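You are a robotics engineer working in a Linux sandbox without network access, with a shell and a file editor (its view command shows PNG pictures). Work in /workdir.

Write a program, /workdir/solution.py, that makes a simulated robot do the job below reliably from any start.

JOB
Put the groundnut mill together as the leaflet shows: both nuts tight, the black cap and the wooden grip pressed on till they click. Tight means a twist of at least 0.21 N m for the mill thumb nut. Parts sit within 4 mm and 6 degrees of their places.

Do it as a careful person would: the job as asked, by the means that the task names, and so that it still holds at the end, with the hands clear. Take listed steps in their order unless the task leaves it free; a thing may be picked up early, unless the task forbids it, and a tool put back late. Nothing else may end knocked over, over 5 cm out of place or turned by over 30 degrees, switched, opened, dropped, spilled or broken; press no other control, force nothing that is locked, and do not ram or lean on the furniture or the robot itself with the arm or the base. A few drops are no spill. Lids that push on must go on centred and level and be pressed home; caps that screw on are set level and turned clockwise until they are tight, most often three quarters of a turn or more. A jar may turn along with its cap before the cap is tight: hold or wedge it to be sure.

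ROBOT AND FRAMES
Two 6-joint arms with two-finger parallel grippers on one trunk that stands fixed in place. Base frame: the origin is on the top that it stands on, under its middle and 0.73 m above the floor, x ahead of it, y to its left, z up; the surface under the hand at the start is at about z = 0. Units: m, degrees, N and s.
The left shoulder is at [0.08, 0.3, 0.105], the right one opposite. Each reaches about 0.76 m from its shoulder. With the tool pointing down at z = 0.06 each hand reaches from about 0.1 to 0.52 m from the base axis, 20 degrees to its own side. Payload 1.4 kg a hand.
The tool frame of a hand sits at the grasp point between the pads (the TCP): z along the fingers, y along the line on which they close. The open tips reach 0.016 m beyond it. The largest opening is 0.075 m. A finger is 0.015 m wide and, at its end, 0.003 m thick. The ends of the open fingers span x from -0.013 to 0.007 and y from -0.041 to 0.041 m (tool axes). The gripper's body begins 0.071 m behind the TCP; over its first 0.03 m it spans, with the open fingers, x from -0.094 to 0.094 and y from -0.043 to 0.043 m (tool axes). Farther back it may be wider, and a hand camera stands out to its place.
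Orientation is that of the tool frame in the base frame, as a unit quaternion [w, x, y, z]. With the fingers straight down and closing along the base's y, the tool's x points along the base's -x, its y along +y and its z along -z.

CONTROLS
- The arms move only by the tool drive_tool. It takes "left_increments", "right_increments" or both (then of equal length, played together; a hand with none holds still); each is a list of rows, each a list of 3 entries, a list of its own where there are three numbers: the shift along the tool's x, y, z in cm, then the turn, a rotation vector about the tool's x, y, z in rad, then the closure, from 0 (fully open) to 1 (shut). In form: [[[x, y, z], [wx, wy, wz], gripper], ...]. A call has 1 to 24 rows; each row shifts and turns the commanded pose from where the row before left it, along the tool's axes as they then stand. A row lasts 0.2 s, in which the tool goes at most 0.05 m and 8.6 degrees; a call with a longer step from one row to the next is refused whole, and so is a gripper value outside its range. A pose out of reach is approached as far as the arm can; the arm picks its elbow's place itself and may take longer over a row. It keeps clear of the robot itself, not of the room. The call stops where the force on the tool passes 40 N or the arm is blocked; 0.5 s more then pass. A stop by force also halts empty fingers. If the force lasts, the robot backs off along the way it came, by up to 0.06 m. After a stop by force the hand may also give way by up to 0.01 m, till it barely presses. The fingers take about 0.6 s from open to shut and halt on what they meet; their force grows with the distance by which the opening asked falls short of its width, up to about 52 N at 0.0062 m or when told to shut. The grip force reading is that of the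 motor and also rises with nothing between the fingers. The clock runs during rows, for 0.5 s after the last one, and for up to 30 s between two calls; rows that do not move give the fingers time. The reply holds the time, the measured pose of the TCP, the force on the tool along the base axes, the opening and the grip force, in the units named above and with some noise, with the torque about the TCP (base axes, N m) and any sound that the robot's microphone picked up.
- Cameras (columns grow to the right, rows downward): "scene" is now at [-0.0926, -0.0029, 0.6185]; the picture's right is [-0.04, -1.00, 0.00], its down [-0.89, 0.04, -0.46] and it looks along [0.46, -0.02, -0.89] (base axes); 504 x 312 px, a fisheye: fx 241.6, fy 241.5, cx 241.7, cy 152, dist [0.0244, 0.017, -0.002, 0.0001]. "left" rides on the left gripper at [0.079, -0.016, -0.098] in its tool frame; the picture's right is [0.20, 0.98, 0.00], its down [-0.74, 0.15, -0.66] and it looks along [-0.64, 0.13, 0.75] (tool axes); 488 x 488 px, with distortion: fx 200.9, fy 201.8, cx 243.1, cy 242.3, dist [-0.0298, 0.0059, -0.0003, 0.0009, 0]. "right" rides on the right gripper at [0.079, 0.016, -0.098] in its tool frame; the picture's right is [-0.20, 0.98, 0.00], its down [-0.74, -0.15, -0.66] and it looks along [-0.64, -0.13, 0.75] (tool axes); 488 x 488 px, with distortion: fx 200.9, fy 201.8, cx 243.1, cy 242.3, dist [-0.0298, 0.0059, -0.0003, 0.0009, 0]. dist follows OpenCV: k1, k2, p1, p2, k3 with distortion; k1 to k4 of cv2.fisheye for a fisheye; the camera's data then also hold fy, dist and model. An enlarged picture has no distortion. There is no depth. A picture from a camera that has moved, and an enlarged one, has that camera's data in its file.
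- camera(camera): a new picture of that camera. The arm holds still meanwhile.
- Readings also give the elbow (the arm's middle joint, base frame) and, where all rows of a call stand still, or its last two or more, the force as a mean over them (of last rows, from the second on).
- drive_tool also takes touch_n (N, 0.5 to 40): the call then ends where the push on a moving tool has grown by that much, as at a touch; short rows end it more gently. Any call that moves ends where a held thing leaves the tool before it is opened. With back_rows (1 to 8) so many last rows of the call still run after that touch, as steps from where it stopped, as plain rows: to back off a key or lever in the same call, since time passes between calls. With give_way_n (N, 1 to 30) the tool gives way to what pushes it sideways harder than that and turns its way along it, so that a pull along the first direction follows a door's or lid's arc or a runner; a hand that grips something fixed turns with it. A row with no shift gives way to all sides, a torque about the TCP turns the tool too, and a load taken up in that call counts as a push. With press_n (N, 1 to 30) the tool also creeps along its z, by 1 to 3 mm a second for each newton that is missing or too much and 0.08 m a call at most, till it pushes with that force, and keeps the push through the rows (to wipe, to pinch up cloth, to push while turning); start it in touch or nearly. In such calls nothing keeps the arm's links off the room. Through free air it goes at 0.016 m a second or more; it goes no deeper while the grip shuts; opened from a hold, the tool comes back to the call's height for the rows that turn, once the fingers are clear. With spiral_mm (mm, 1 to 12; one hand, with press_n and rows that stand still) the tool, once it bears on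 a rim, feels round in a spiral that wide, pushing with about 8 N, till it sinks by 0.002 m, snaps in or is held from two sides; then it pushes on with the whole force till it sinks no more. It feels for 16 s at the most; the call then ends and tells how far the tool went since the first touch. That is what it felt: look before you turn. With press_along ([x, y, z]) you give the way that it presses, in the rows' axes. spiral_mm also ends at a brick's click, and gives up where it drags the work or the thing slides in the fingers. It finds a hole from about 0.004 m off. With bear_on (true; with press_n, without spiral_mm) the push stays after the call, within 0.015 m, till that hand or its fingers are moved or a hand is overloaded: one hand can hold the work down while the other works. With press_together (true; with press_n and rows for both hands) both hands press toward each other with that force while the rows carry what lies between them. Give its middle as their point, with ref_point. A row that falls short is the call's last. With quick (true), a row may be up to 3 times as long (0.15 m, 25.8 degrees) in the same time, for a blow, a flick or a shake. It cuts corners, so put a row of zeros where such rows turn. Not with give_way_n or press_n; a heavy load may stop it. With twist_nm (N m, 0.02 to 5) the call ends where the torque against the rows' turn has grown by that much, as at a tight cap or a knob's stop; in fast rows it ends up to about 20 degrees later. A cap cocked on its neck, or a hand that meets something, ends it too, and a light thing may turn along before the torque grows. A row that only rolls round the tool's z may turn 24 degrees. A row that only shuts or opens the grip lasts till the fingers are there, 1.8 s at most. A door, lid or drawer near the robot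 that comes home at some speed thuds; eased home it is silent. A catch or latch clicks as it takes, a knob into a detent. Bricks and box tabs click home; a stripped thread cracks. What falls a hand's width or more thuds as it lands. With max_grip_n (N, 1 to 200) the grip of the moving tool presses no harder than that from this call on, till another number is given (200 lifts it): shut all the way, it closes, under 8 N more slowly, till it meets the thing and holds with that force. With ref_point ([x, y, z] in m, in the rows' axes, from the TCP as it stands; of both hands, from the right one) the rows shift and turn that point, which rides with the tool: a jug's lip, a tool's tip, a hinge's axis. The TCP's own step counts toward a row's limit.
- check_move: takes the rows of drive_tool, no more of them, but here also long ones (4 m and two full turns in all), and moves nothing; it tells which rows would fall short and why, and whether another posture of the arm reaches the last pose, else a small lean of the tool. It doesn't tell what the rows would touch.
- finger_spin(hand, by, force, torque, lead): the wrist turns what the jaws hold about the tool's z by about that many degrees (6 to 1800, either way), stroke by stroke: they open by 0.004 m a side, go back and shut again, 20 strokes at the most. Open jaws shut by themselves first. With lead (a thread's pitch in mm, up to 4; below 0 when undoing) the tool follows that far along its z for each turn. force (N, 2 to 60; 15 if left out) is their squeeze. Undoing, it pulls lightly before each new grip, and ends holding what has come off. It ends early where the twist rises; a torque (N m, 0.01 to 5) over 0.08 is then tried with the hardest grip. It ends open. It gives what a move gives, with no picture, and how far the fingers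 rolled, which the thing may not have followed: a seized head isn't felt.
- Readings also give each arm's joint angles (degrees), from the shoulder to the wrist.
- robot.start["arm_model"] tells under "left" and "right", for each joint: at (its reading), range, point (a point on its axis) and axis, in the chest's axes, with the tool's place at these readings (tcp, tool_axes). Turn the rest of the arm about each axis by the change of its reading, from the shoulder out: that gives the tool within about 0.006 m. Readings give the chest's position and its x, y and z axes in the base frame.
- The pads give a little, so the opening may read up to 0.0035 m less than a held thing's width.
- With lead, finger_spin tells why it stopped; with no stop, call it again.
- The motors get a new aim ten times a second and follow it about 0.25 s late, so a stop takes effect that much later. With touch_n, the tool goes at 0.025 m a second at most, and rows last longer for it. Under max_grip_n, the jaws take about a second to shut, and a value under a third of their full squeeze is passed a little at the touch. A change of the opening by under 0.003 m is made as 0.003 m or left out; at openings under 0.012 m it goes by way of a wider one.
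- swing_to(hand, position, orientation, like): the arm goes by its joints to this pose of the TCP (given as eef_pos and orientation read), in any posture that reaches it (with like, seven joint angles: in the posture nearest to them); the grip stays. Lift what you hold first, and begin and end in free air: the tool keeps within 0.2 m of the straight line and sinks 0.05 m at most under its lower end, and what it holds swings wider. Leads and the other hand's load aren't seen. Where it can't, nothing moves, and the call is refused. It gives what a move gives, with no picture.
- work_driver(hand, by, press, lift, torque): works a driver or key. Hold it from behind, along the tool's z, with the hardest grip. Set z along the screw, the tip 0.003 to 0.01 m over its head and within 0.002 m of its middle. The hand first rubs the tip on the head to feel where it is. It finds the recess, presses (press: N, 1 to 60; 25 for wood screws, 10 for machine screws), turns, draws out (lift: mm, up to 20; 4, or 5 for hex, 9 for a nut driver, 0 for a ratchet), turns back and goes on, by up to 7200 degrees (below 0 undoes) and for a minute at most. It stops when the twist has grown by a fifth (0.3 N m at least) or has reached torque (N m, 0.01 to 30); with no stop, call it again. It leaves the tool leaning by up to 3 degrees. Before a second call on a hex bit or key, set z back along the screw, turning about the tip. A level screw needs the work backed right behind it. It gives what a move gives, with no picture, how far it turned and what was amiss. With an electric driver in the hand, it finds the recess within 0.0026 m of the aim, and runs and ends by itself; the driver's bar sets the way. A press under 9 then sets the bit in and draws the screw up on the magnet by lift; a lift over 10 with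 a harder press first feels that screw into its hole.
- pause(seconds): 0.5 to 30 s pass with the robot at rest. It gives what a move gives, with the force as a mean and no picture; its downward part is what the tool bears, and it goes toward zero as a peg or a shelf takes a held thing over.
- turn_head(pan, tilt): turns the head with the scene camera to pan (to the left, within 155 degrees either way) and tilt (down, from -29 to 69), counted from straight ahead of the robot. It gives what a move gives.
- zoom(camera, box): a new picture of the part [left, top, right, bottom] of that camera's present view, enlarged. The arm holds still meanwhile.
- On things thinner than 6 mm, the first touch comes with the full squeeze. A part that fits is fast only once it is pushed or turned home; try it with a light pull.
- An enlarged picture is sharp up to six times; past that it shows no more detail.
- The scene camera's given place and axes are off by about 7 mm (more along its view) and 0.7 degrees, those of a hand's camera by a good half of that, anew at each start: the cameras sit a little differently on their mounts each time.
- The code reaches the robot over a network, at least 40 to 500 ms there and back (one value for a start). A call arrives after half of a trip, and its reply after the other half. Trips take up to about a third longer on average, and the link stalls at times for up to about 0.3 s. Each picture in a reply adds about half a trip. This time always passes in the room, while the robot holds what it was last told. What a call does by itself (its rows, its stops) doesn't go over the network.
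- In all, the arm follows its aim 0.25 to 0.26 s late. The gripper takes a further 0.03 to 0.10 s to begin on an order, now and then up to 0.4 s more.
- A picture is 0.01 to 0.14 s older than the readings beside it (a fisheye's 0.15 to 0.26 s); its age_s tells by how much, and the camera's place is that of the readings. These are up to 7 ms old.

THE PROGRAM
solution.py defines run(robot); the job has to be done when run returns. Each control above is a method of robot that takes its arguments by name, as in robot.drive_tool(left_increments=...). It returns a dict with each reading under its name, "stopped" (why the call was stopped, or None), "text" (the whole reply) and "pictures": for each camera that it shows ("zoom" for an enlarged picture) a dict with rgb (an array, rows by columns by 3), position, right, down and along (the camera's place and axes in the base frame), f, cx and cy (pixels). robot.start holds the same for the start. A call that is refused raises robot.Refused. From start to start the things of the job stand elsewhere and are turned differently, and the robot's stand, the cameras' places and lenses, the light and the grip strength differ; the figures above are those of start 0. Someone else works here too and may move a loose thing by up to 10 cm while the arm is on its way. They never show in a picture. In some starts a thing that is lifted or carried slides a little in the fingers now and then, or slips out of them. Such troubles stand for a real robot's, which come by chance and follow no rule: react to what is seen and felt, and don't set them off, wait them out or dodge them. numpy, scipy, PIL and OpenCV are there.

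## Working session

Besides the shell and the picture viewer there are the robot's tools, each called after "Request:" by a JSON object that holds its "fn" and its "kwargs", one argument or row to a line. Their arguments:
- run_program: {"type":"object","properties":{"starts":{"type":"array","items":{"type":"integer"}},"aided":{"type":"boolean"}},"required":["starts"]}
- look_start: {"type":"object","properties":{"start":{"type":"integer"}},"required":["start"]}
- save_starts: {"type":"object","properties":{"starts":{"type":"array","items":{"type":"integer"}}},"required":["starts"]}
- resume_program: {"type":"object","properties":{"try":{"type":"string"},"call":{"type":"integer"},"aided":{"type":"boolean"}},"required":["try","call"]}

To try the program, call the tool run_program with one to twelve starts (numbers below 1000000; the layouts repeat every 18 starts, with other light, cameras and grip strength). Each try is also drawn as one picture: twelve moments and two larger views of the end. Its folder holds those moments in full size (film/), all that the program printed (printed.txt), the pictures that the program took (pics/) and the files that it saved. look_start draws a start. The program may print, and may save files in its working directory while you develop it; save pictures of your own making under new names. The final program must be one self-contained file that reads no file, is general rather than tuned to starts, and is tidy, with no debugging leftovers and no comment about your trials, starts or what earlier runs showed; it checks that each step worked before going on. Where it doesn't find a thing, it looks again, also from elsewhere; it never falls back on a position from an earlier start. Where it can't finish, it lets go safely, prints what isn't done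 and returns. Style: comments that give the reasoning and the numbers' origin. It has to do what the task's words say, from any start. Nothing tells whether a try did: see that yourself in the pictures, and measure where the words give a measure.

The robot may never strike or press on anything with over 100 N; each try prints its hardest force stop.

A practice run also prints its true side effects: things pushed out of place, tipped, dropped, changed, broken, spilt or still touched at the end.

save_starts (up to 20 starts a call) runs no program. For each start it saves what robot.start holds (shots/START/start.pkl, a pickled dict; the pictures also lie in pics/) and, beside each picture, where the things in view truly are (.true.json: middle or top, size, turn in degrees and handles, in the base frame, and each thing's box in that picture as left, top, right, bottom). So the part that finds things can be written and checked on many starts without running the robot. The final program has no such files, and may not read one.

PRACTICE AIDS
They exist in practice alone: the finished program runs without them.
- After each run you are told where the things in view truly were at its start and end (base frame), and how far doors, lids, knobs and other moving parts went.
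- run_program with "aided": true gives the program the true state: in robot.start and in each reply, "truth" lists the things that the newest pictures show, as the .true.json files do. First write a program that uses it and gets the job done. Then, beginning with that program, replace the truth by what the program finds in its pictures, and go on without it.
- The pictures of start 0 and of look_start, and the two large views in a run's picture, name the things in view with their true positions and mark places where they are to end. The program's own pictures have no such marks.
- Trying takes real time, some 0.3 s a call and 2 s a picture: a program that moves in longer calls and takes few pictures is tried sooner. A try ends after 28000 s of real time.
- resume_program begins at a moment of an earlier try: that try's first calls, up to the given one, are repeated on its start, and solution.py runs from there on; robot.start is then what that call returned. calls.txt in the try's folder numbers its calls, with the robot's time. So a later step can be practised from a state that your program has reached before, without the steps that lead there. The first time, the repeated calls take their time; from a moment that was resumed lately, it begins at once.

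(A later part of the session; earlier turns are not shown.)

Request:
{"fn": "run_program", "kwargs": {
  "starts": [10,11,12,13,14,15,16,17],
  "aided": true
}}

```text
start 10: the program ran to its end; ended at 16 s after 14 calls; force stops 0; side effects: none; picture: runs/009_start10/film.png
truly, at the start (base frame, m): paste bowl middle [0.463, 0.531, 0.017], turned 78.0 degrees; mill spindle middle [0.521, 0.027, 0.1], turned -80.0 degrees; lower burr middle [0.23, 0.159, 0.008], turned 179.0 degrees; upper burr middle [0.204, 0.249, 0.011], turned 75.0 degrees; feed worm middle [0.404, -0.02, 0.017], turned 65.0 degrees; mill hopper middle [0.157, 0.476, 0.026], turned 85.0 degrees; bridge bar middle [0.232, 0.33, 0.007], turned -172.0 degrees; spacer collar middle [0.221, 0.038, 0.015], turned -146.0 degrees; mill crank middle [0.458, 0.415, 0.021], turned 172.0 degrees; mill thumb nut middle [0.306, 0.104, 0.01], turned -126.0 degrees; mill thumb nut middle [0.53, 0.113, 0.01], turned 22.0 degrees; spindle cap middle [0.198, -0.018, 0.01], turned 143.0 degrees; crank grip middle [0.084, 0.116, 0.013], turned 175.0 degrees; mill stand middle [0.405, 0.27, 0.089], turned -90.0 degrees; burner crown middle [0.475, -0.23, 0.011], turned -90.0 degrees; one-ring cooker middle [0.448, -0.42, 0.04], turned -90.0 degrees
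truly, at the end (base frame, m): paste bowl middle [0.463, 0.531, 0.017], turned 78.0 degrees; mill spindle middle [0.521, 0.027, 0.1], turned -80.0 degrees; lower burr middle [0.23, 0.159, 0.008], turned 179.0 degrees; upper burr middle [0.204, 0.249, 0.011], turned 75.0 degrees; feed worm middle [0.404, -0.02, 0.017], turned 65.0 degrees; mill hopper middle [0.157, 0.476, 0.026], turned 85.0 degrees; bridge bar middle [0.232, 0.33, 0.007], turned -172.0 degrees; spacer collar middle [0.221, 0.038, 0.015], turned -146.0 degrees; mill crank middle [0.458, 0.415, 0.021], turned 172.0 degrees; mill thumb nut middle [0.306, 0.104, 0.01], turned -126.0 degrees; mill thumb nut middle [0.53, 0.113, 0.01], turned 22.0 degrees; spindle cap middle [0.198, -0.018, 0.01], turned 143.0 degrees; crank grip middle [0.084, 0.116, 0.013], turned 175.0 degrees
[59.43246046 83.76735945] [399.47878185 269.06967413]

start 11: the program ran to its end; ended at 11 s after 14 calls; force stops 0; side effects: none; picture: runs/009_start11/film.png
truly, at the start (base frame, m): paste bowl middle [0.411, 0.241, 0.017], turned -88.0 degrees; mill spindle middle [0.448, -0.272, 0.1], turned -87.0 degrees; lower burr middle [0.181, -0.175, 0.008], turned 170.0 degrees; upper burr middle [0.244, -0.279, 0.011], turned -8.0 degrees; feed worm middle [0.298, -0.104, 0.017], turned -23.0 degrees; mill hopper middle [0.186, 0.196, 0.026], turned -3.0 degrees; bridge bar middle [0.144, 0.039, 0.007], turned -115.0 degrees; spacer collar middle [0.299, 0.037, 0.015], turned -134.0 degrees; mill crank middle [0.527, 0.059, 0.021], turned -102.0 degrees; mill thumb nut middle [0.469, -0.146, 0.01], turned -159.0 degrees; mill thumb nut middle [0.371, -0.267, 0.01], turned -88.0 degrees; spindle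 cap middle [0.547, -0.059, 0.01], turned 8.0 degrees; crank grip middle [0.238, -0.024, 0.014], turned -19.0 degrees; spindle holder middle [0.448, -0.272, 0.023], turned -87.0 degrees; square pan support middle [0.32, -0.435, 0.023], turned -90.0 degrees; little burner cap middle [0.475, -0.385, 0.008], turned -90.0 degrees
truly, at the end (base frame, m): paste bowl middle [0.411, 0.241, 0.017], turned -88.0 degrees; mill spindle middle [0.448, -0.272, 0.1], turned -87.0 degrees; lower burr middle [0.181, -0.175, 0.008], turned 170.0 degrees; upper burr middle [0.244, -0.279, 0.011], turned -8.0 degrees; feed worm middle [0.298, -0.104, 0.017], turned -23.0 degrees; mill hopper middle [0.186, 0.196, 0.026], turned -3.0 degrees; bridge bar middle [0.144, 0.039, 0.007], turned -115.0 degrees; spacer collar middle [0.299, 0.037, 0.015], turned -134.0 degrees; mill crank middle [0.527, 0.059, 0.021], turned -102.0 degrees; mill thumb nut middle [0.469, -0.146, 0.01], turned -159.0 degrees; mill thumb nut middle [0.371, -0.267, 0.01], turned -88.0 degrees; crank grip middle [0.238, -0.024, 0.014], turned -19.0 degrees
[59.49601297 83.81640723] [399.49438283 269.21333074]

start 12: the program ran to its end; ended at 13 s after 14 calls; force stops 0; side effects: none; picture: runs/009_start12/film.png
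truly, at the start (base frame, m): paste bowl middle [0.477, 0.326, 0.017], turned -121.0 degrees; mill spindle middle [0.528, -0.113, 0.1], turned -87.0 degrees; lower burr middle [0.339, -0.196, 0.008], turned -26.0 degrees; upper burr middle [0.248, -0.164, 0.011], turned -90.0 degrees; feed worm middle [0.322, -0.108, 0.017], turned -17.0 degrees; mill hopper middle [0.219, 0.302, 0.026], turned 168.0 degrees; bridge bar middle [0.229, 0.086, 0.007], turned 141.0 degrees; spacer collar middle [0.49, -0.223, 0.015], turned -56.0 degrees; mill crank middle [0.516, 0.17, 0.021], turned -71.0 degrees; mill thumb nut middle [0.108, 0.029, 0.01], turned -21.0 degrees; mill thumb nut middle [0.613, -0.209, 0.01], turned 25.0 degrees; spindle cap middle [0.416, -0.127, 0.01], turned 133.0 degrees; crank grip middle [0.27, -0.035, 0.014], turned -29.0 degrees; little burner cap middle [0.475, -0.335, 0.008], turned -90.0 degrees; square pan support middle [0.32, -0.385, 0.023], turned -90.0 degrees; burner crown middle [0.475, -0.43, 0.011], turned -90.0 degrees
truly, at the end (base frame, m): paste bowl middle [0.477, 0.326, 0.017], turned -121.0 degrees; mill spindle middle [0.528, -0.113, 0.1], turned -87.0 degrees; lower burr middle [0.339, -0.196, 0.008], turned -26.0 degrees; upper burr middle [0.248, -0.164, 0.011], turned -90.0 degrees; feed worm middle [0.322, -0.108, 0.017], turned -17.0 degrees; mill hopper middle [0.219, 0.302, 0.026], turned 168.0 degrees; bridge bar middle [0.229, 0.086, 0.007], turned 141.0 degrees; spacer collar middle [0.49, -0.223, 0.015], turned -56.0 degrees; mill crank middle [0.516, 0.17, 0.021], turned -71.0 degrees; mill thumb nut middle [0.108, 0.029, 0.01], turned -21.0 degrees; mill thumb nut middle [0.613, -0.209, 0.01], turned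 25.0 degrees; spindle cap middle [0.416, -0.127, 0.01], turned 133.0 degrees; crank grip middle [0.27, -0.035, 0.014], turned -29.0 degrees
[59.26619437 83.78655086] [399.36262349 268.78657063]

start 13: the program ran to its end; ended at 11 s after 14 calls; force stops 0; side effects: none; picture: runs/009_start13/film.png
truly, at the start (base frame, m): paste bowl middle [0.497, 0.353, 0.017], turned 142.0 degrees; mill spindle middle [0.484, -0.051, 0.1], turned -94.0 degrees; lower burr middle [0.123, 0.064, 0.008], turned 23.0 degrees; upper burr middle [0.354, -0.127, 0.011], turned -169.0 degrees; feed worm middle [0.21, 0.091, 0.017], turned -77.0 degrees; mill hopper middle [0.294, 0.343, 0.026], turned -150.0 degrees; bridge bar middle [0.28, 0.156, 0.007], turned 95.0 degrees; spacer collar middle [0.59, -0.206, 0.015], turned 46.0 degrees; mill crank middle [0.56, 0.172, 0.021], turned -85.0 degrees; mill thumb nut middle [0.403, -0.053, 0.01], turned 106.0 degrees; mill thumb nut middle [0.172, -0.09, 0.01], turned 38.0 degrees; spindle cap middle [0.307, -0.216, 0.01], turned -30.0 degrees; crank grip middle [0.273, -0.096, 0.014], turned 82.0 degrees; square pan support middle [0.32, -0.335, 0.023], turned -90.0 degrees; little burner cap middle [0.475, -0.285, 0.008], turned -90.0 degrees; burner crown middle [0.475, -0.38, 0.011], turned -90.0 degrees
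truly, at the end (base frame, m): paste bowl middle [0.497, 0.353, 0.017], turned 142.0 degrees; mill spindle middle [0.484, -0.051, 0.1], turned -94.0 degrees; lower burr middle [0.123, 0.064, 0.008], turned 23.0 degrees; upper burr middle [0.354, -0.127, 0.011], turned -169.0 degrees; feed worm middle [0.21, 0.091, 0.017], turned -77.0 degrees; mill hopper middle [0.294, 0.343, 0.026], turned -150.0 degrees; bridge bar middle [0.28, 0.156, 0.007], turned 95.0 degrees; spacer collar middle [0.59, -0.206, 0.015], turned 46.0 degrees; mill crank middle [0.56, 0.172, 0.021], turned -85.0 degrees; mill thumb nut middle [0.403, -0.053, 0.01], turned 106.0 degrees; mill thumb nut middle [0.172, -0.09, 0.01], turned 38.0 degrees; spindle cap middle [0.307, -0.216, 0.01], turned -30.0 degrees; crank grip middle [0.273, -0.096, 0.014], turned 82.0 degrees
[59.52788997 84.04348308] [399.53411674 269.54496916]

start 14: the program ran to its end; ended at 12 s after 14 calls; force stops 0; side effects: none; picture: runs/009_start14/film.png
truly, at the start (base frame, m): paste bowl middle [0.393, 0.515, 0.017], turned -100.0 degrees; mill spindle middle [0.513, 0.026, 0.1], turned -86.0 degrees; lower burr middle [0.164, 0.291, 0.008], turned 143.0 degrees; upper burr middle [0.34, -0.036, 0.011], turned 85.0 degrees; feed worm middle [0.302, 0.309, 0.017], turned 28.0 degrees; mill hopper middle [0.211, 0.494, 0.026], turned 160.0 degrees; bridge bar middle [0.258, 0.181, 0.007], turned -83.0 degrees; spacer collar middle [0.506, 0.15, 0.015], turned -162.0 degrees; mill crank middle [0.539, 0.272, 0.021], turned -98.0 degrees; mill thumb nut middle [0.398, 0.099, 0.01], turned -83.0 degrees; mill thumb nut middle [0.347, 0.038, 0.01], turned -113.0 degrees; spindle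 cap middle [0.322, 0.089, 0.01], turned -83.0 degrees; crank grip middle [0.607, -0.064, 0.014], turned -96.0 degrees; mill stand middle [0.405, 0.27, 0.089], turned -90.0 degrees; burner crown middle [0.475, -0.23, 0.011], turned -90.0 degrees; one-ring cooker middle [0.448, -0.42, 0.04], turned -90.0 degrees
truly, at the end (base frame, m): paste bowl middle [0.393, 0.515, 0.017], turned -100.0 degrees; mill spindle middle [0.513, 0.026, 0.1], turned -86.0 degrees; lower burr middle [0.164, 0.291, 0.008], turned 143.0 degrees; upper burr middle [0.34, -0.036, 0.011], turned 85.0 degrees; feed worm middle [0.302, 0.309, 0.017], turned 28.0 degrees; mill hopper middle [0.211, 0.494, 0.026], turned 160.0 degrees; bridge bar middle [0.258, 0.181, 0.007], turned -83.0 degrees; spacer collar middle [0.506, 0.15, 0.015], turned -162.0 degrees; mill crank middle [0.539, 0.272, 0.021], turned -98.0 degrees; mill thumb nut middle [0.398, 0.099, 0.01], turned -83.0 degrees; mill thumb nut middle [0.347, 0.038, 0.01], turned -113.0 degrees; spindle cap middle [0.322, 0.089, 0.01], turned -83.0 degrees; crank grip middle [0.607, -0.064, 0.014], turned -96.0 degrees
[59.66880486 83.66497032] [399.58769407 269.34555617]

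start 15: the program ran to its end; ended at 14 s after 14 calls; force stops 0; side effects: none; picture: runs/009_start15/film.png
truly, at the start (base frame, m): paste bowl middle [0.517, 0.312, 0.017], turned -89.0 degrees; mill spindle middle [0.453, -0.172, 0.1], turned -88.0 degrees; lower burr middle [0.253, -0.071, 0.008], turned 175.0 degrees; upper burr middle [0.164, -0.179, 0.011], turned -93.0 degrees; feed worm middle [0.28, 0.068, 0.017], turned -163.0 degrees; mill hopper middle [0.23, 0.296, 0.026], turned 126.0 degrees; bridge bar middle [0.211, 0.083, 0.007], turned 78.0 degrees; spacer collar middle [0.459, -0.091, 0.015], turned 156.0 degrees; mill crank middle [0.541, 0.099, 0.021], turned 65.0 degrees; mill thumb nut middle [0.553, -0.153, 0.01], turned 99.0 degrees; mill thumb nut middle [0.538, -0.031, 0.01], turned -51.0 degrees; spindle cap middle [0.395, -0.078, 0.01], turned -127.0 degrees; crank grip middle [0.3, -0.226, 0.014], turned -170.0 degrees; little burner cap middle [0.475, -0.335, 0.008], turned -90.0 degrees; square pan support middle [0.32, -0.385, 0.023], turned -90.0 degrees; spindle holder middle [0.453, -0.172, 0.023], turned -88.0 degrees
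truly, at the end (base frame, m): paste bowl middle [0.517, 0.312, 0.017], turned -89.0 degrees; mill spindle middle [0.453, -0.172, 0.1], turned -88.0 degrees; lower burr middle [0.253, -0.071, 0.008], turned 175.0 degrees; upper burr middle [0.164, -0.179, 0.011], turned -93.0 degrees; feed worm middle [0.28, 0.068, 0.017], turned -163.0 degrees; mill hopper middle [0.23, 0.296, 0.026], turned 126.0 degrees; bridge bar middle [0.211, 0.083, 0.007], turned 78.0 degrees; spacer collar middle [0.459, -0.091, 0.015], turned 156.0 degrees; mill crank middle [0.541, 0.099, 0.021], turned 65.0 degrees; mill thumb nut middle [0.553, -0.153, 0.01], turned 99.0 degrees; mill thumb nut middle [0.538, -0.031, 0.01], turned -51.0 degrees; spindle cap middle [0.395, -0.078, 0.01], turned -127.0 degrees; crank grip middle [0.3, -0.226, 0.014], turned -170.0 degrees
[59.21391816 83.99267771] [399.36103299 269.02749136]

start 16: the program ran to its end; ended at 13 s after 14 calls; force stops 0; side effects: none; picture: runs/009_start16/film.png
truly, at the start (base frame, m): paste bowl middle [0.415, 0.504, 0.017], turned -118.0 degrees; mill spindle middle [0.43, 0.064, 0.1], turned -70.0 degrees; lower burr middle [0.177, 0.112, 0.008], turned 53.0 degrees; upper burr middle [0.288, 0.095, 0.011], turned 27.0 degrees; feed worm middle [0.169, 0.279, 0.017], turned -91.0 degrees; mill hopper middle [0.206, 0.495, 0.026], turned -24.0 degrees; bridge bar middle [0.292, 0.275, 0.007], turned -81.0 degrees; spacer collar middle [0.528, 0.136, 0.015], turned -143.0 degrees; mill crank middle [0.524, 0.315, 0.021], turned -91.0 degrees; mill thumb nut middle [0.393, -0.042, 0.01], turned -53.0 degrees; mill thumb nut middle [0.194, 0.227, 0.01], turned 147.0 degrees; spindle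 cap middle [0.177, 0.006, 0.01], turned -103.0 degrees; crank grip middle [0.265, -0.005, 0.014], turned 112.0 degrees; mill stand middle [0.405, 0.27, 0.089], turned -90.0 degrees; burner crown middle [0.475, -0.23, 0.011], turned -90.0 degrees; one-ring cooker middle [0.448, -0.42, 0.04], turned -90.0 degrees
truly, at the end (base frame, m): paste bowl middle [0.415, 0.504, 0.017], turned -118.0 degrees; mill spindle middle [0.43, 0.064, 0.1], turned -70.0 degrees; lower burr middle [0.177, 0.112, 0.008], turned 53.0 degrees; upper burr middle [0.288, 0.095, 0.011], turned 27.0 degrees; feed worm middle [0.169, 0.279, 0.017], turned -91.0 degrees; mill hopper middle [0.206, 0.495, 0.026], turned -24.0 degrees; bridge bar middle [0.292, 0.275, 0.007], turned -81.0 degrees; spacer collar middle [0.528, 0.136, 0.015], turned -143.0 degrees; mill crank middle [0.524, 0.315, 0.021], turned -91.0 degrees; mill thumb nut middle [0.393, -0.042, 0.01], turned -53.0 degrees; mill thumb nut middle [0.194, 0.227, 0.01], turned 147.0 degrees; spindle cap middle [0.177, 0.006, 0.01], turned -103.0 degrees; crank grip middle [0.265, -0.005, 0.014], turned 112.0 degrees
[59.54173844 83.52575917] [399.50151656 268.98689605]

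start 17: the program ran to its end; ended at 14 s after 14 calls; force stops 0; side effects: none; picture: runs/009_start17/film.png
truly, at the start (base frame, m): paste bowl middle [0.494, 0.271, 0.017], turned 113.0 degrees; mill spindle middle [0.51, -0.102, 0.1], turned -76.0 degrees; lower burr middle [0.382, -0.225, 0.008], turned -170.0 degrees; upper burr middle [0.285, -0.242, 0.011], turned -104.0 degrees; feed worm middle [0.177, -0.156, 0.017], turned 44.0 degrees; mill hopper middle [0.296, 0.298, 0.026], turned -133.0 degrees; bridge bar middle [0.195, 0.018, 0.007], turned -137.0 degrees; spacer collar middle [0.301, -0.029, 0.015], turned -42.0 degrees; mill crank middle [0.535, 0.105, 0.021], turned -79.0 degrees; mill thumb nut middle [0.279, -0.101, 0.01], turned -102.0 degrees; mill thumb nut middle [0.534, -0.201, 0.01], turned -133.0 degrees; spindle cap middle [0.406, -0.115, 0.01], turned -178.0 degrees; crank grip middle [0.243, -0.155, 0.014], turned 172.0 degrees; little burner cap middle [0.475, -0.335, 0.008], turned -90.0 degrees; square pan support middle [0.32, -0.385, 0.023], turned -90.0 degrees; burner crown middle [0.475, -0.43, 0.011], turned -90.0 degrees
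truly, at the end (base frame, m): paste bowl middle [0.494, 0.271, 0.017], turned 113.0 degrees; mill spindle middle [0.51, -0.102, 0.1], turned -76.0 degrees; lower burr middle [0.382, -0.225, 0.008], turned -170.0 degrees; upper burr middle [0.285, -0.242, 0.011], turned -104.0 degrees; feed worm middle [0.177, -0.156, 0.017], turned 44.0 degrees; mill hopper middle [0.296, 0.298, 0.026], turned -133.0 degrees; bridge bar middle [0.195, 0.018, 0.007], turned -137.0 degrees; spacer collar middle [0.301, -0.029, 0.015], turned -42.0 degrees; mill crank middle [0.535, 0.105, 0.021], turned -79.0 degrees; mill thumb nut middle [0.279, -0.101, 0.01], turned -102.0 degrees; mill thumb nut middle [0.534, -0.201, 0.01], turned -133.0 degrees; spindle cap middle [0.406, -0.115, 0.01], turned -178.0 degrees; crank grip middle [0.243, -0.155, 0.014], turned 172.0 degrees
[59.26524922 84.45089888] [399.44228053 269.58400122]
```

```bash
cd /workdir; ls; ls dev runs; wc -l dev/*.py
```

```text
dev
pics
runs
shots
solution.py
start0
dev:
dbg.py
err.pkl
exp2.py
exp3.py
expA.py
explib.py
kin0.py
log005.pkl
log006.pkl
models0.py
mont.py
p1_geom.py
p2_vision.py
p3_models.py
p4_kin.py
pfit.py
t1.py
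t2.py
t3.py
t4.py
t5.py
t6.py
t7.py
t8.py
t9.py

runs:
002_start0
003_start0
004_start0
005_start0
006_start0
007_start0
007_start14
007_start3
008_start0
008_start1
008_start2
008_start3
008_start4
008_start6
008_start7
008_start8
008_start9
009_start10
009_start11
009_start12
009_start13
009_start14
009_start15
009_start16
009_start17
   14 dev/dbg.py
   47 dev/exp2.py
   16 dev/exp3.py
   16 dev/expA.py
   37 dev/explib.py
   34 dev/kin0.py
    9 dev/models0.py
   10 dev/mont.py
  215 dev/p1_geom.py
  153 dev/p2_vision.py
   56 dev/p3_models.py
   83 dev/p4_kin.py
   45 dev/pfit.py
   10 dev/t1.py
   13 dev/t2.py
   24 dev/t3.py
   27 dev/t4.py
   38 dev/t5.py
   20 dev/t6.py
    9 dev/t7.py
   14 dev/t8.py
   28 dev/t9.py
  918 total
```

```bash
cd /workdir/dev; cat p1_geom.py p2_vision.py
```

```text
import numpy as np
import cv2
from scipy.spatial.transform import Rotation

# ----------------------------------------------------------------------------
# Poses are 4 x 4 matrices. Lengths are metres; MM and DEG make numbers legible.
# ----------------------------------------------------------------------------
MM, DEG = 1e-3, np.pi / 180
UP = np.array([0.0, 0.0, 1.0])


def unit(v):
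    v = np.asarray(v, float)
    return v / np.maximum(np.linalg.norm(v, axis=-1, keepdims=True), 1e-12)


def length(v):
    return float(np.linalg.norm(v))


def wrap(angle, period=2 * np.pi):
    return (angle + period / 2) % period - period / 2


def turn(vector):
    return cv2.Rodrigues(np.asarray(vector, float))[0]


def turn_of(matrix):
    return Rotation.from_matrix(matrix[:3, :3]).as_rotvec()


def pose(place=(0, 0, 0), axes=None):
    T = np.eye(4)
    T[:3, 3] = place
    if axes is not None:
        T[:3, :3] = axes
    return T


def upright(place, yaw=0.0):
    return pose(place, turn(UP * yaw))


def inverse(T):
    return pose(-T[:3, :3].T @ T[:3, 3], T[:3, :3].T)


def carry(T, points):
    return np.asarray(points, float) @ T[:3, :3].T + T[:3, 3]


def shifted(T, by):
    return pose(T[:3, 3] + by, T[:3, :3])


def turned_about(T, vector, point):
    R = turn(vector)
    return pose(R @ (T[:3, 3] - point) + point, R @ T[:3, :3])


def yaw_of(T):
    return float(np.arctan2(T[1, 0], T[0, 0]))


def angle_between(a, b):
    return float(np.arctan2(length(np.cross(a, b)), np.dot(a, b)))


def swing(a, b):
    """The shortest turn that takes direction a to direction b."""
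    return unit(np.cross(a, b)) * angle_between(a, b)


def blend(A, B, share):
    return pose(A[:3, 3] + share * (B[:3, 3] - A[:3, 3]),
                A[:3, :3] @ turn(share * turn_of(inverse(A) @ B)))


# ----------------------------------------------------------------------------
# Solids. Each gives its edges as seen from an eye, and what a ray meets first.
# ----------------------------------------------------------------------------
def line_points(a, b, step):
    n = max(int(round(length(b - a) / step)), 1)
    share = (np.arange(n)[:, None] + 0.5) / n
    return a + share * (b - a), np.tile(unit(b - a), (n, 1))


class Lathe:
    """A turned solid. The profile lists (radius, height) in mm; a third entry
    of 0 marks a rounded corner, which shows no edge of its own."""

    def __init__(self, profile, at=(0, 0), colour=None, outline=True):
        self.r = np.array([p[0] for p in profile]) * MM
        self.z = np.array([p[1] for p in profile]) * MM
        self.sharp = [len(p) < 3 or p[2] for p in profile]
        self.at = np.array([at[0], at[1], 0]) * MM
        self.colour, self.outline = colour, outline

    def hull(self):
        a = np.arange(12) * np.pi / 6
        return np.vstack([np.c_[r * np.cos(a), r * np.sin(a), 0 * a + z]
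                          for r, z in zip(self.r, self.z)]) + self.at

    def edges(self, eye, step):
        found = []
        for r, z, sharp in zip(self.r, self.z, self.sharp):
            if sharp and r > 0:
                n = max(int(2 * np.pi * r / step), 12)
                a = (np.arange(n) + 0.5) * 2 * np.pi / n
                found.append((np.c_[r * np.cos(a), r * np.sin(a), 0 * a + z] + self.at,
                              np.c_[-np.sin(a), np.cos(a), 0 * a]))
        e = eye - self.at
        for r0, z0, r1, z1 in zip(self.r, self.z, self.r[1:], self.z[1:]):
            if z1 <= z0 or not self.outline:
                continue  # flats and bores have no outline
            # A cone's outline is where its tangent plane holds the eye.
            c = (r0 + (r1 - r0) * (e[2] - z0) / (z1 - z0)) / max(np.hypot(e[0], e[1]), 1e-9)
            if abs(c) < 1:
                for a in np.arctan2(e[1], e[0]) + np.array([-1, 1]) * np.arccos(c):
                    out = np.array([np.cos(a), np.sin(a), 0])
                    found.append(line_points(self.at + r0 * out + z0 * UP,
                                             self.at + r1 * out + z1 * UP, step))
        return found

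    def hit(self, origin, rays):
        """Distance along each unit ray to the surface (inf for a miss)."""
        o = origin - self.at
        best = np.full(len(rays), np.inf)
        dz, flat = rays[:, 2], rays[:, 0] ** 2 + rays[:, 1] ** 2
        across, start = rays[:, :2] @ o[:2], o[0] ** 2 + o[1] ** 2
        with np.errstate(all="ignore"):
            for r0, z0, r1, z1 in zip(self.r, self.z, self.r[1:], self.z[1:]):
                if z0 == z1:
                    t = (z0 - o[2]) / dz
                    rr = start + 2 * t * across + t * t * flat
                    ok = (t > 0) & (rr >= min(r0, r1) ** 2) & (rr <= max(r0, r1) ** 2)
                    best = np.where(ok & (t < best), t, best)
                    continue
                k = (r1 - r0) / (z1 - z0)
                m = r0 + k * (o[2] - z0)
                a, b = flat - (k * dz) ** 2, across - m * k * dz
                root = np.sqrt(b * b - a * (start - m * m))
                for t in ((-b - root) / a, (-b + root) / a):
                    z = o[2] + t * dz
                    ok = (t > 0) & (z >= min(z0, z1)) & (z <= max(z0, z1))
                    best = np.where(ok & (t < best), t, best)
        return best


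class Block:
    """A convex solid between two polygons with corresponding corners (mm)."""

    def __init__(self, bottom, top, colour=None, posts=True, drawn=True):
        self.bottom, self.top = np.array(bottom, float) * MM, np.array(top, float) * MM
        self.colour, self.posts, self.drawn = colour, posts, drawn
        b, t, n = self.bottom, self.top, len(bottom)
        faces = [b[:3], t[:3]] + [(b[i], b[(i + 1) % n], t[i]) for i in range(n)]
        normals = unit([np.cross(f[1] - f[0], f[2] - f[0]) for f in faces])
        inward = np.array([f[0] for f in faces]) - self.hull().mean(0)
        self.normals = normals * np.sign(np.sum(normals * inward, 1))[:, None]
        self.limits = (self.hull() @ self.normals.T).max(0)

    def hull(self):
        return np.vstack([self.bottom, self.top])

    def edges(self, eye, step):
        if not self.drawn:
            return []
        b, t, n = self.bottom, self.top, len(self.top)
        lines = [(ring[i], ring[(i + 1) % n]) for ring in (b, t) for i in range(n)]
        if self.posts:
            lines += list(zip(b, t))
        return [line_points(p, q, step) for p, q in lines]

    def hit(self, origin, rays):
        speed = rays @ self.normals.T
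        with np.errstate(all="ignore"):
            t = (self.limits - self.normals @ origin) / speed
        enter = np.where(speed < 0, t, -np.inf).max(1)
        leave = np.where(speed > 0, t, np.inf).min(1)
        return np.where((enter < leave) & (enter > 0), enter, np.inf)


def prism(outline, z0, z1, colour=None, **how):
    return Block([(x, y, z0) for x, y in outline], [(x, y, z1) for x, y in outline], colour, **how)


def box(x0, x1, y0, y1, z0, z1, colour=None, **how):
    return prism([(x0, y0), (x1, y0), (x1, y1), (x0, y1)], z0, z1, colour, **how)


def rounded(half_x, half_y, radius):
    return [(sx * (half_x - radius) + radius * np.cos(a), sy * (half_y - radius) + radius * np.sin(a))
            for k, (sx, sy) in enumerate([(1, 1), (-1, 1), (-1, -1), (1, -1)])
            for a in (k + np.linspace(0, 1, 4)) * np.pi / 2]


def hexagon(flats, at=(0, 0)):
    a = np.arange(6) * np.pi / 3
    return np.c_[np.cos(a), np.sin(a)] * flats / np.sqrt(3) + at


def first_hit(scene, eye, rays):
    """Distance along rays to a scene, which is a list of (solids, pose)."""
    best = np.full(len(rays), np.inf)
    for solids, T in scene:
        origin, local = carry(inverse(T), eye), rays @ T[:3, :3]
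        for solid in solids:
            best = np.minimum(best, solid.hit(origin, local))
    return best


def hull_of(solids):
    return np.vstack([solid.hull() for solid in solids])


# ----------------------------------------------------------------------------
# Pictures, and fitting a model's edges to them.
# ----------------------------------------------------------------------------
class View:
    """A picture with its camera. eye is the camera's pose (right, down, along)."""

    def __init__(self, picture, eye=None):
        self.rgb = np.asarray(picture["rgb"])
        self.height, self.width = self.rgb.shape[:2]
        self.focal = np.array([picture["f"], picture.get("fy", picture["f"])], float)
        self.centre = np.array([picture["cx"], picture["cy"]], float)
        self.model, self.dist = picture.get("model"), picture.get("dist")
        axes = np.array([picture["right"], picture["down"], picture["along"]], float).T
        u, _, vt = np.linalg.svd(axes)
        self.eye = pose(picture["position"], u @ vt) if eye is None else eye
        # Logarithms make an edge as strong in shade as in bright light.
        self.log = cv2.GaussianBlur(np.log(self.rgb.astype(np.float32) + 12), (0, 0), 0.8)

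    def project(self, points):
        c = carry(inverse(self.eye), np.atleast_2d(points))
        xy = c[:, :2] / np.maximum(c[:, 2:], 1e-4)
        rr = np.sum(xy * xy, 1, keepdims=True)
        if self.model == "fisheye":
            a = np.arctan(np.sqrt(rr))
            xy = unit(xy) * a * (1 + sum(k * a ** (2 * i + 2) for i, k in enumerate(self.dist)))
        elif self.model:
            k1, k2, p1, p2 = self.dist[:4]
            x, y, rr = xy[:, :1], xy[:, 1:], np.minimum(rr, 4.0)
            xy = xy * (1 + k1 * rr + k2 * rr * rr) + np.hstack(
                [2 * p1 * x * y + p2 * (rr + 2 * x * x), p1 * (rr + 2 * y * y) + 2 * p2 * x * y])
        return xy * self.focal + self.centre

    def inside(self, pixels, margin=0):
        return np.all((pixels >= margin) & (pixels <= np.array([self.width, self.height]) - 1 - margin), 1)

    def sample(self, image, pixels):
        pixels = np.asarray(pixels, np.float32)
        return cv2.remap(image, pixels[..., 0], pixels[..., 1], cv2.INTER_LINEAR,
                         borderMode=cv2.BORDER_REPLICATE)


def visible_edges(view, solids, T, others, spacing=5.0):
    """Points on the edges that the view shows of a model at T, with their
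    directions, about `spacing` pixels apart."""
    eye = view.eye[:3, 3]
    local_eye = carry(inverse(T), eye)
    found = []
    for solid in solids:
        step = spacing * length(solid.hull().mean(0) - local_eye) / view.focal[0]
        found += solid.edges(local_eye, step)
    points = carry(T, np.vstack([p for p, _ in found]))
    along = np.vstack([d for _, d in found]) @ T[:3, :3].T
    keep = view.inside(view.project(points), 3) & ((points - eye) @ view.eye[:3, 2] > 0.02)
    points, along = points[keep], along[keep]
    far = np.linalg.norm(points - eye, axis=1)
    keep = first_hit([(solids, T)] + list(others), eye, unit(points - eye)) > far - 0.7 * MM
    return points[keep], along[keep]


def edge_normals(view, points, along):
    pixels = view.project(points)
    tangent = unit(view.project(points + 0.2 * MM * along) - pixels)
    return pixels, tangent, np.c_[-tangent[:, 1], tangent[:, 0]]


def edge_profiles(view, pixels, tangent, normal, reach):
    """How much like an edge (0 to 1) the picture is at each whole pixel up to
    `reach` along each normal, and that edge's offset to a fraction of a pixel."""
    offsets = np.arange(-reach - 2, reach + 3, dtype=float)
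    line = pixels[:, None] + offsets[None, :, None] * normal[:, None]
    strips = [view.sample(view.log, line + s * tangent[:, None]) for s in (-1.5, 0, 1.5)]
    mean = sum(strips) / 3
    across = np.linalg.norm(mean[:, 2:] - mean[:, :-2], axis=2) / 2
    lengthwise = np.linalg.norm(strips[2] - strips[0], axis=2)[:, 2:-2] / 3
    left, mid, right = across[:, :-2], across[:, 1:-1], across[:, 2:]
    peak = (mid > left) & (mid >= right)
    fine = offsets[2:-2] + np.where(peak, (right - left) / (2 * (2 * mid - left - right) + 1e-9), 0)
    # Sensor grain gives slopes of about 0.015 a pixel; clear edges 0.05 and more.
    strength = mid ** 2 / (mid ** 2 + 0.04 ** 2 + (2 * lengthwise) ** 2)
    return np.where(peak, strength, 0), fine


def fit(views, solids, T, others=(), spread=(5 * MM, 3 * DEG), prior=None, reach=4 * MM):
    """Moves the model from T until its edges lie on the pictures' edges.

    Each edge point is drawn to the picture's edges within a window that
    narrows from `reach` to about a pixel. `spread` is how far the model may
    plausibly be from `prior`: shift and turn, each one number or one for each
    axis of the frame. Returns the pose, the share of the edges that the
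    pictures bear out, and the covariance (shift, turn) about the model's middle."""
    prior = T if prior is None else prior
    hull = hull_of(solids)
    middle = (hull.min(0) + hull.max(0)) / 2
    stiffness = np.diag(1 / np.r_[np.ones(3) * spread[0], np.ones(3) * spread[1]] ** 2)
    support, H = 0.0, stiffness
    for stage in range(7):
        gathered = []
        centre = carry(T, middle)
        for view in views:
            points, along = visible_edges(view, solids, T, others)
            if len(points) < 5:
                continue
            pixels, tangent, normal = edge_normals(view, points, along)
            scale = view.focal[0] / length(points.mean(0) - view.eye[:3, 3])
            window = max(reach * scale * 0.55 ** stage if stage < 5 else 0, 1.2)
            strength, offset = edge_profiles(view, pixels, tangent, normal, int(min(2 * window + 2, 60)))
            slope = np.stack([np.sum((view.project(points + 1e-4 * e) - pixels) * normal, 1) / 1e-4
                              for e in np.eye(3)], 1)
            gathered.append((np.hstack([slope, np.cross(points - centre, slope)]), strength, offset, window))
        if not gathered:
            return T, 0.0, np.linalg.inv(stiffness)
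        away = np.r_[centre - carry(prior, middle), turn_of(T @ inverse(prior))]
        step = np.zeros(6)
        for _ in range(5):
            H, g, borne = stiffness.copy(), -stiffness @ (away + step), []
            for J, strength, offset, window in gathered:
                miss = offset - (J @ step)[:, None]
                pull = strength * np.exp(-0.5 * (miss / window) ** 2)
                total = pull.sum(1) + 0.15  # the 0.15 stands for "no edge here"
                # Neighbouring points err alike, so each counts as 2 px off at best.
                weight = pull.sum(1) / total / (4 + window ** 2)
                H += J.T @ (J * weight[:, None])
                g += J.T @ ((pull * miss).sum(1) / total / (4 + window ** 2))
                borne.append(pull.max(1))
            step += np.linalg.solve(H, g)
        support = float(np.concatenate(borne).mean())
        T = shifted(turned_about(T, step[3:], centre), step[:3])
    return T, support, np.linalg.inv(H)


def slide_to_edges(view, solids, T, others, reach):
    """Slides the model across the view, by up to `reach`, to where its edges
    match best. Returns the pose there and the match (0 to 1)."""
    depth = (carry(T, hull_of(solids).mean(0)) - view.eye[:3, 3]) @ view.eye[:3, 2]
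    points, along = visible_edges(view, solids, T, others, spacing=8)
    if len(points) < 8:
        return T, 0.0
    pixels, _, normal = edge_normals(view, points, along)
    span = reach * view.focal[0] / depth
    stride = max(span / 24, 1.0)
    soft = cv2.GaussianBlur(view.log, (0, 0), 0.7 * stride)
    slopes = [cv2.Sobel(soft, -1, 1 - i, i) * (stride + 1) / 16 for i in (0, 1)]
    steps = np.arange(-span, span + stride / 2, stride)
    shifts = np.stack(np.meshgrid(steps, steps), -1).reshape(-1, 2)
    at = pixels + shifts[:, None]
    gx, gy = (view.sample(slope, at) for slope in slopes)
    across = np.sum((gx * normal[:, :1] + gy * normal[:, 1:]) ** 2, 2)
    lengthwise = np.sum((gy * normal[:, :1] - gx * normal[:, 1:]) ** 2, 2)
    match = (across / (across + 0.04 ** 2 + 4 * lengthwise)).mean(1)
    best = int(np.argmax(match))
    return shifted(T, view.eye[:3, :2] @ (shifts[best] * depth / view.focal)), float(match[best])
```

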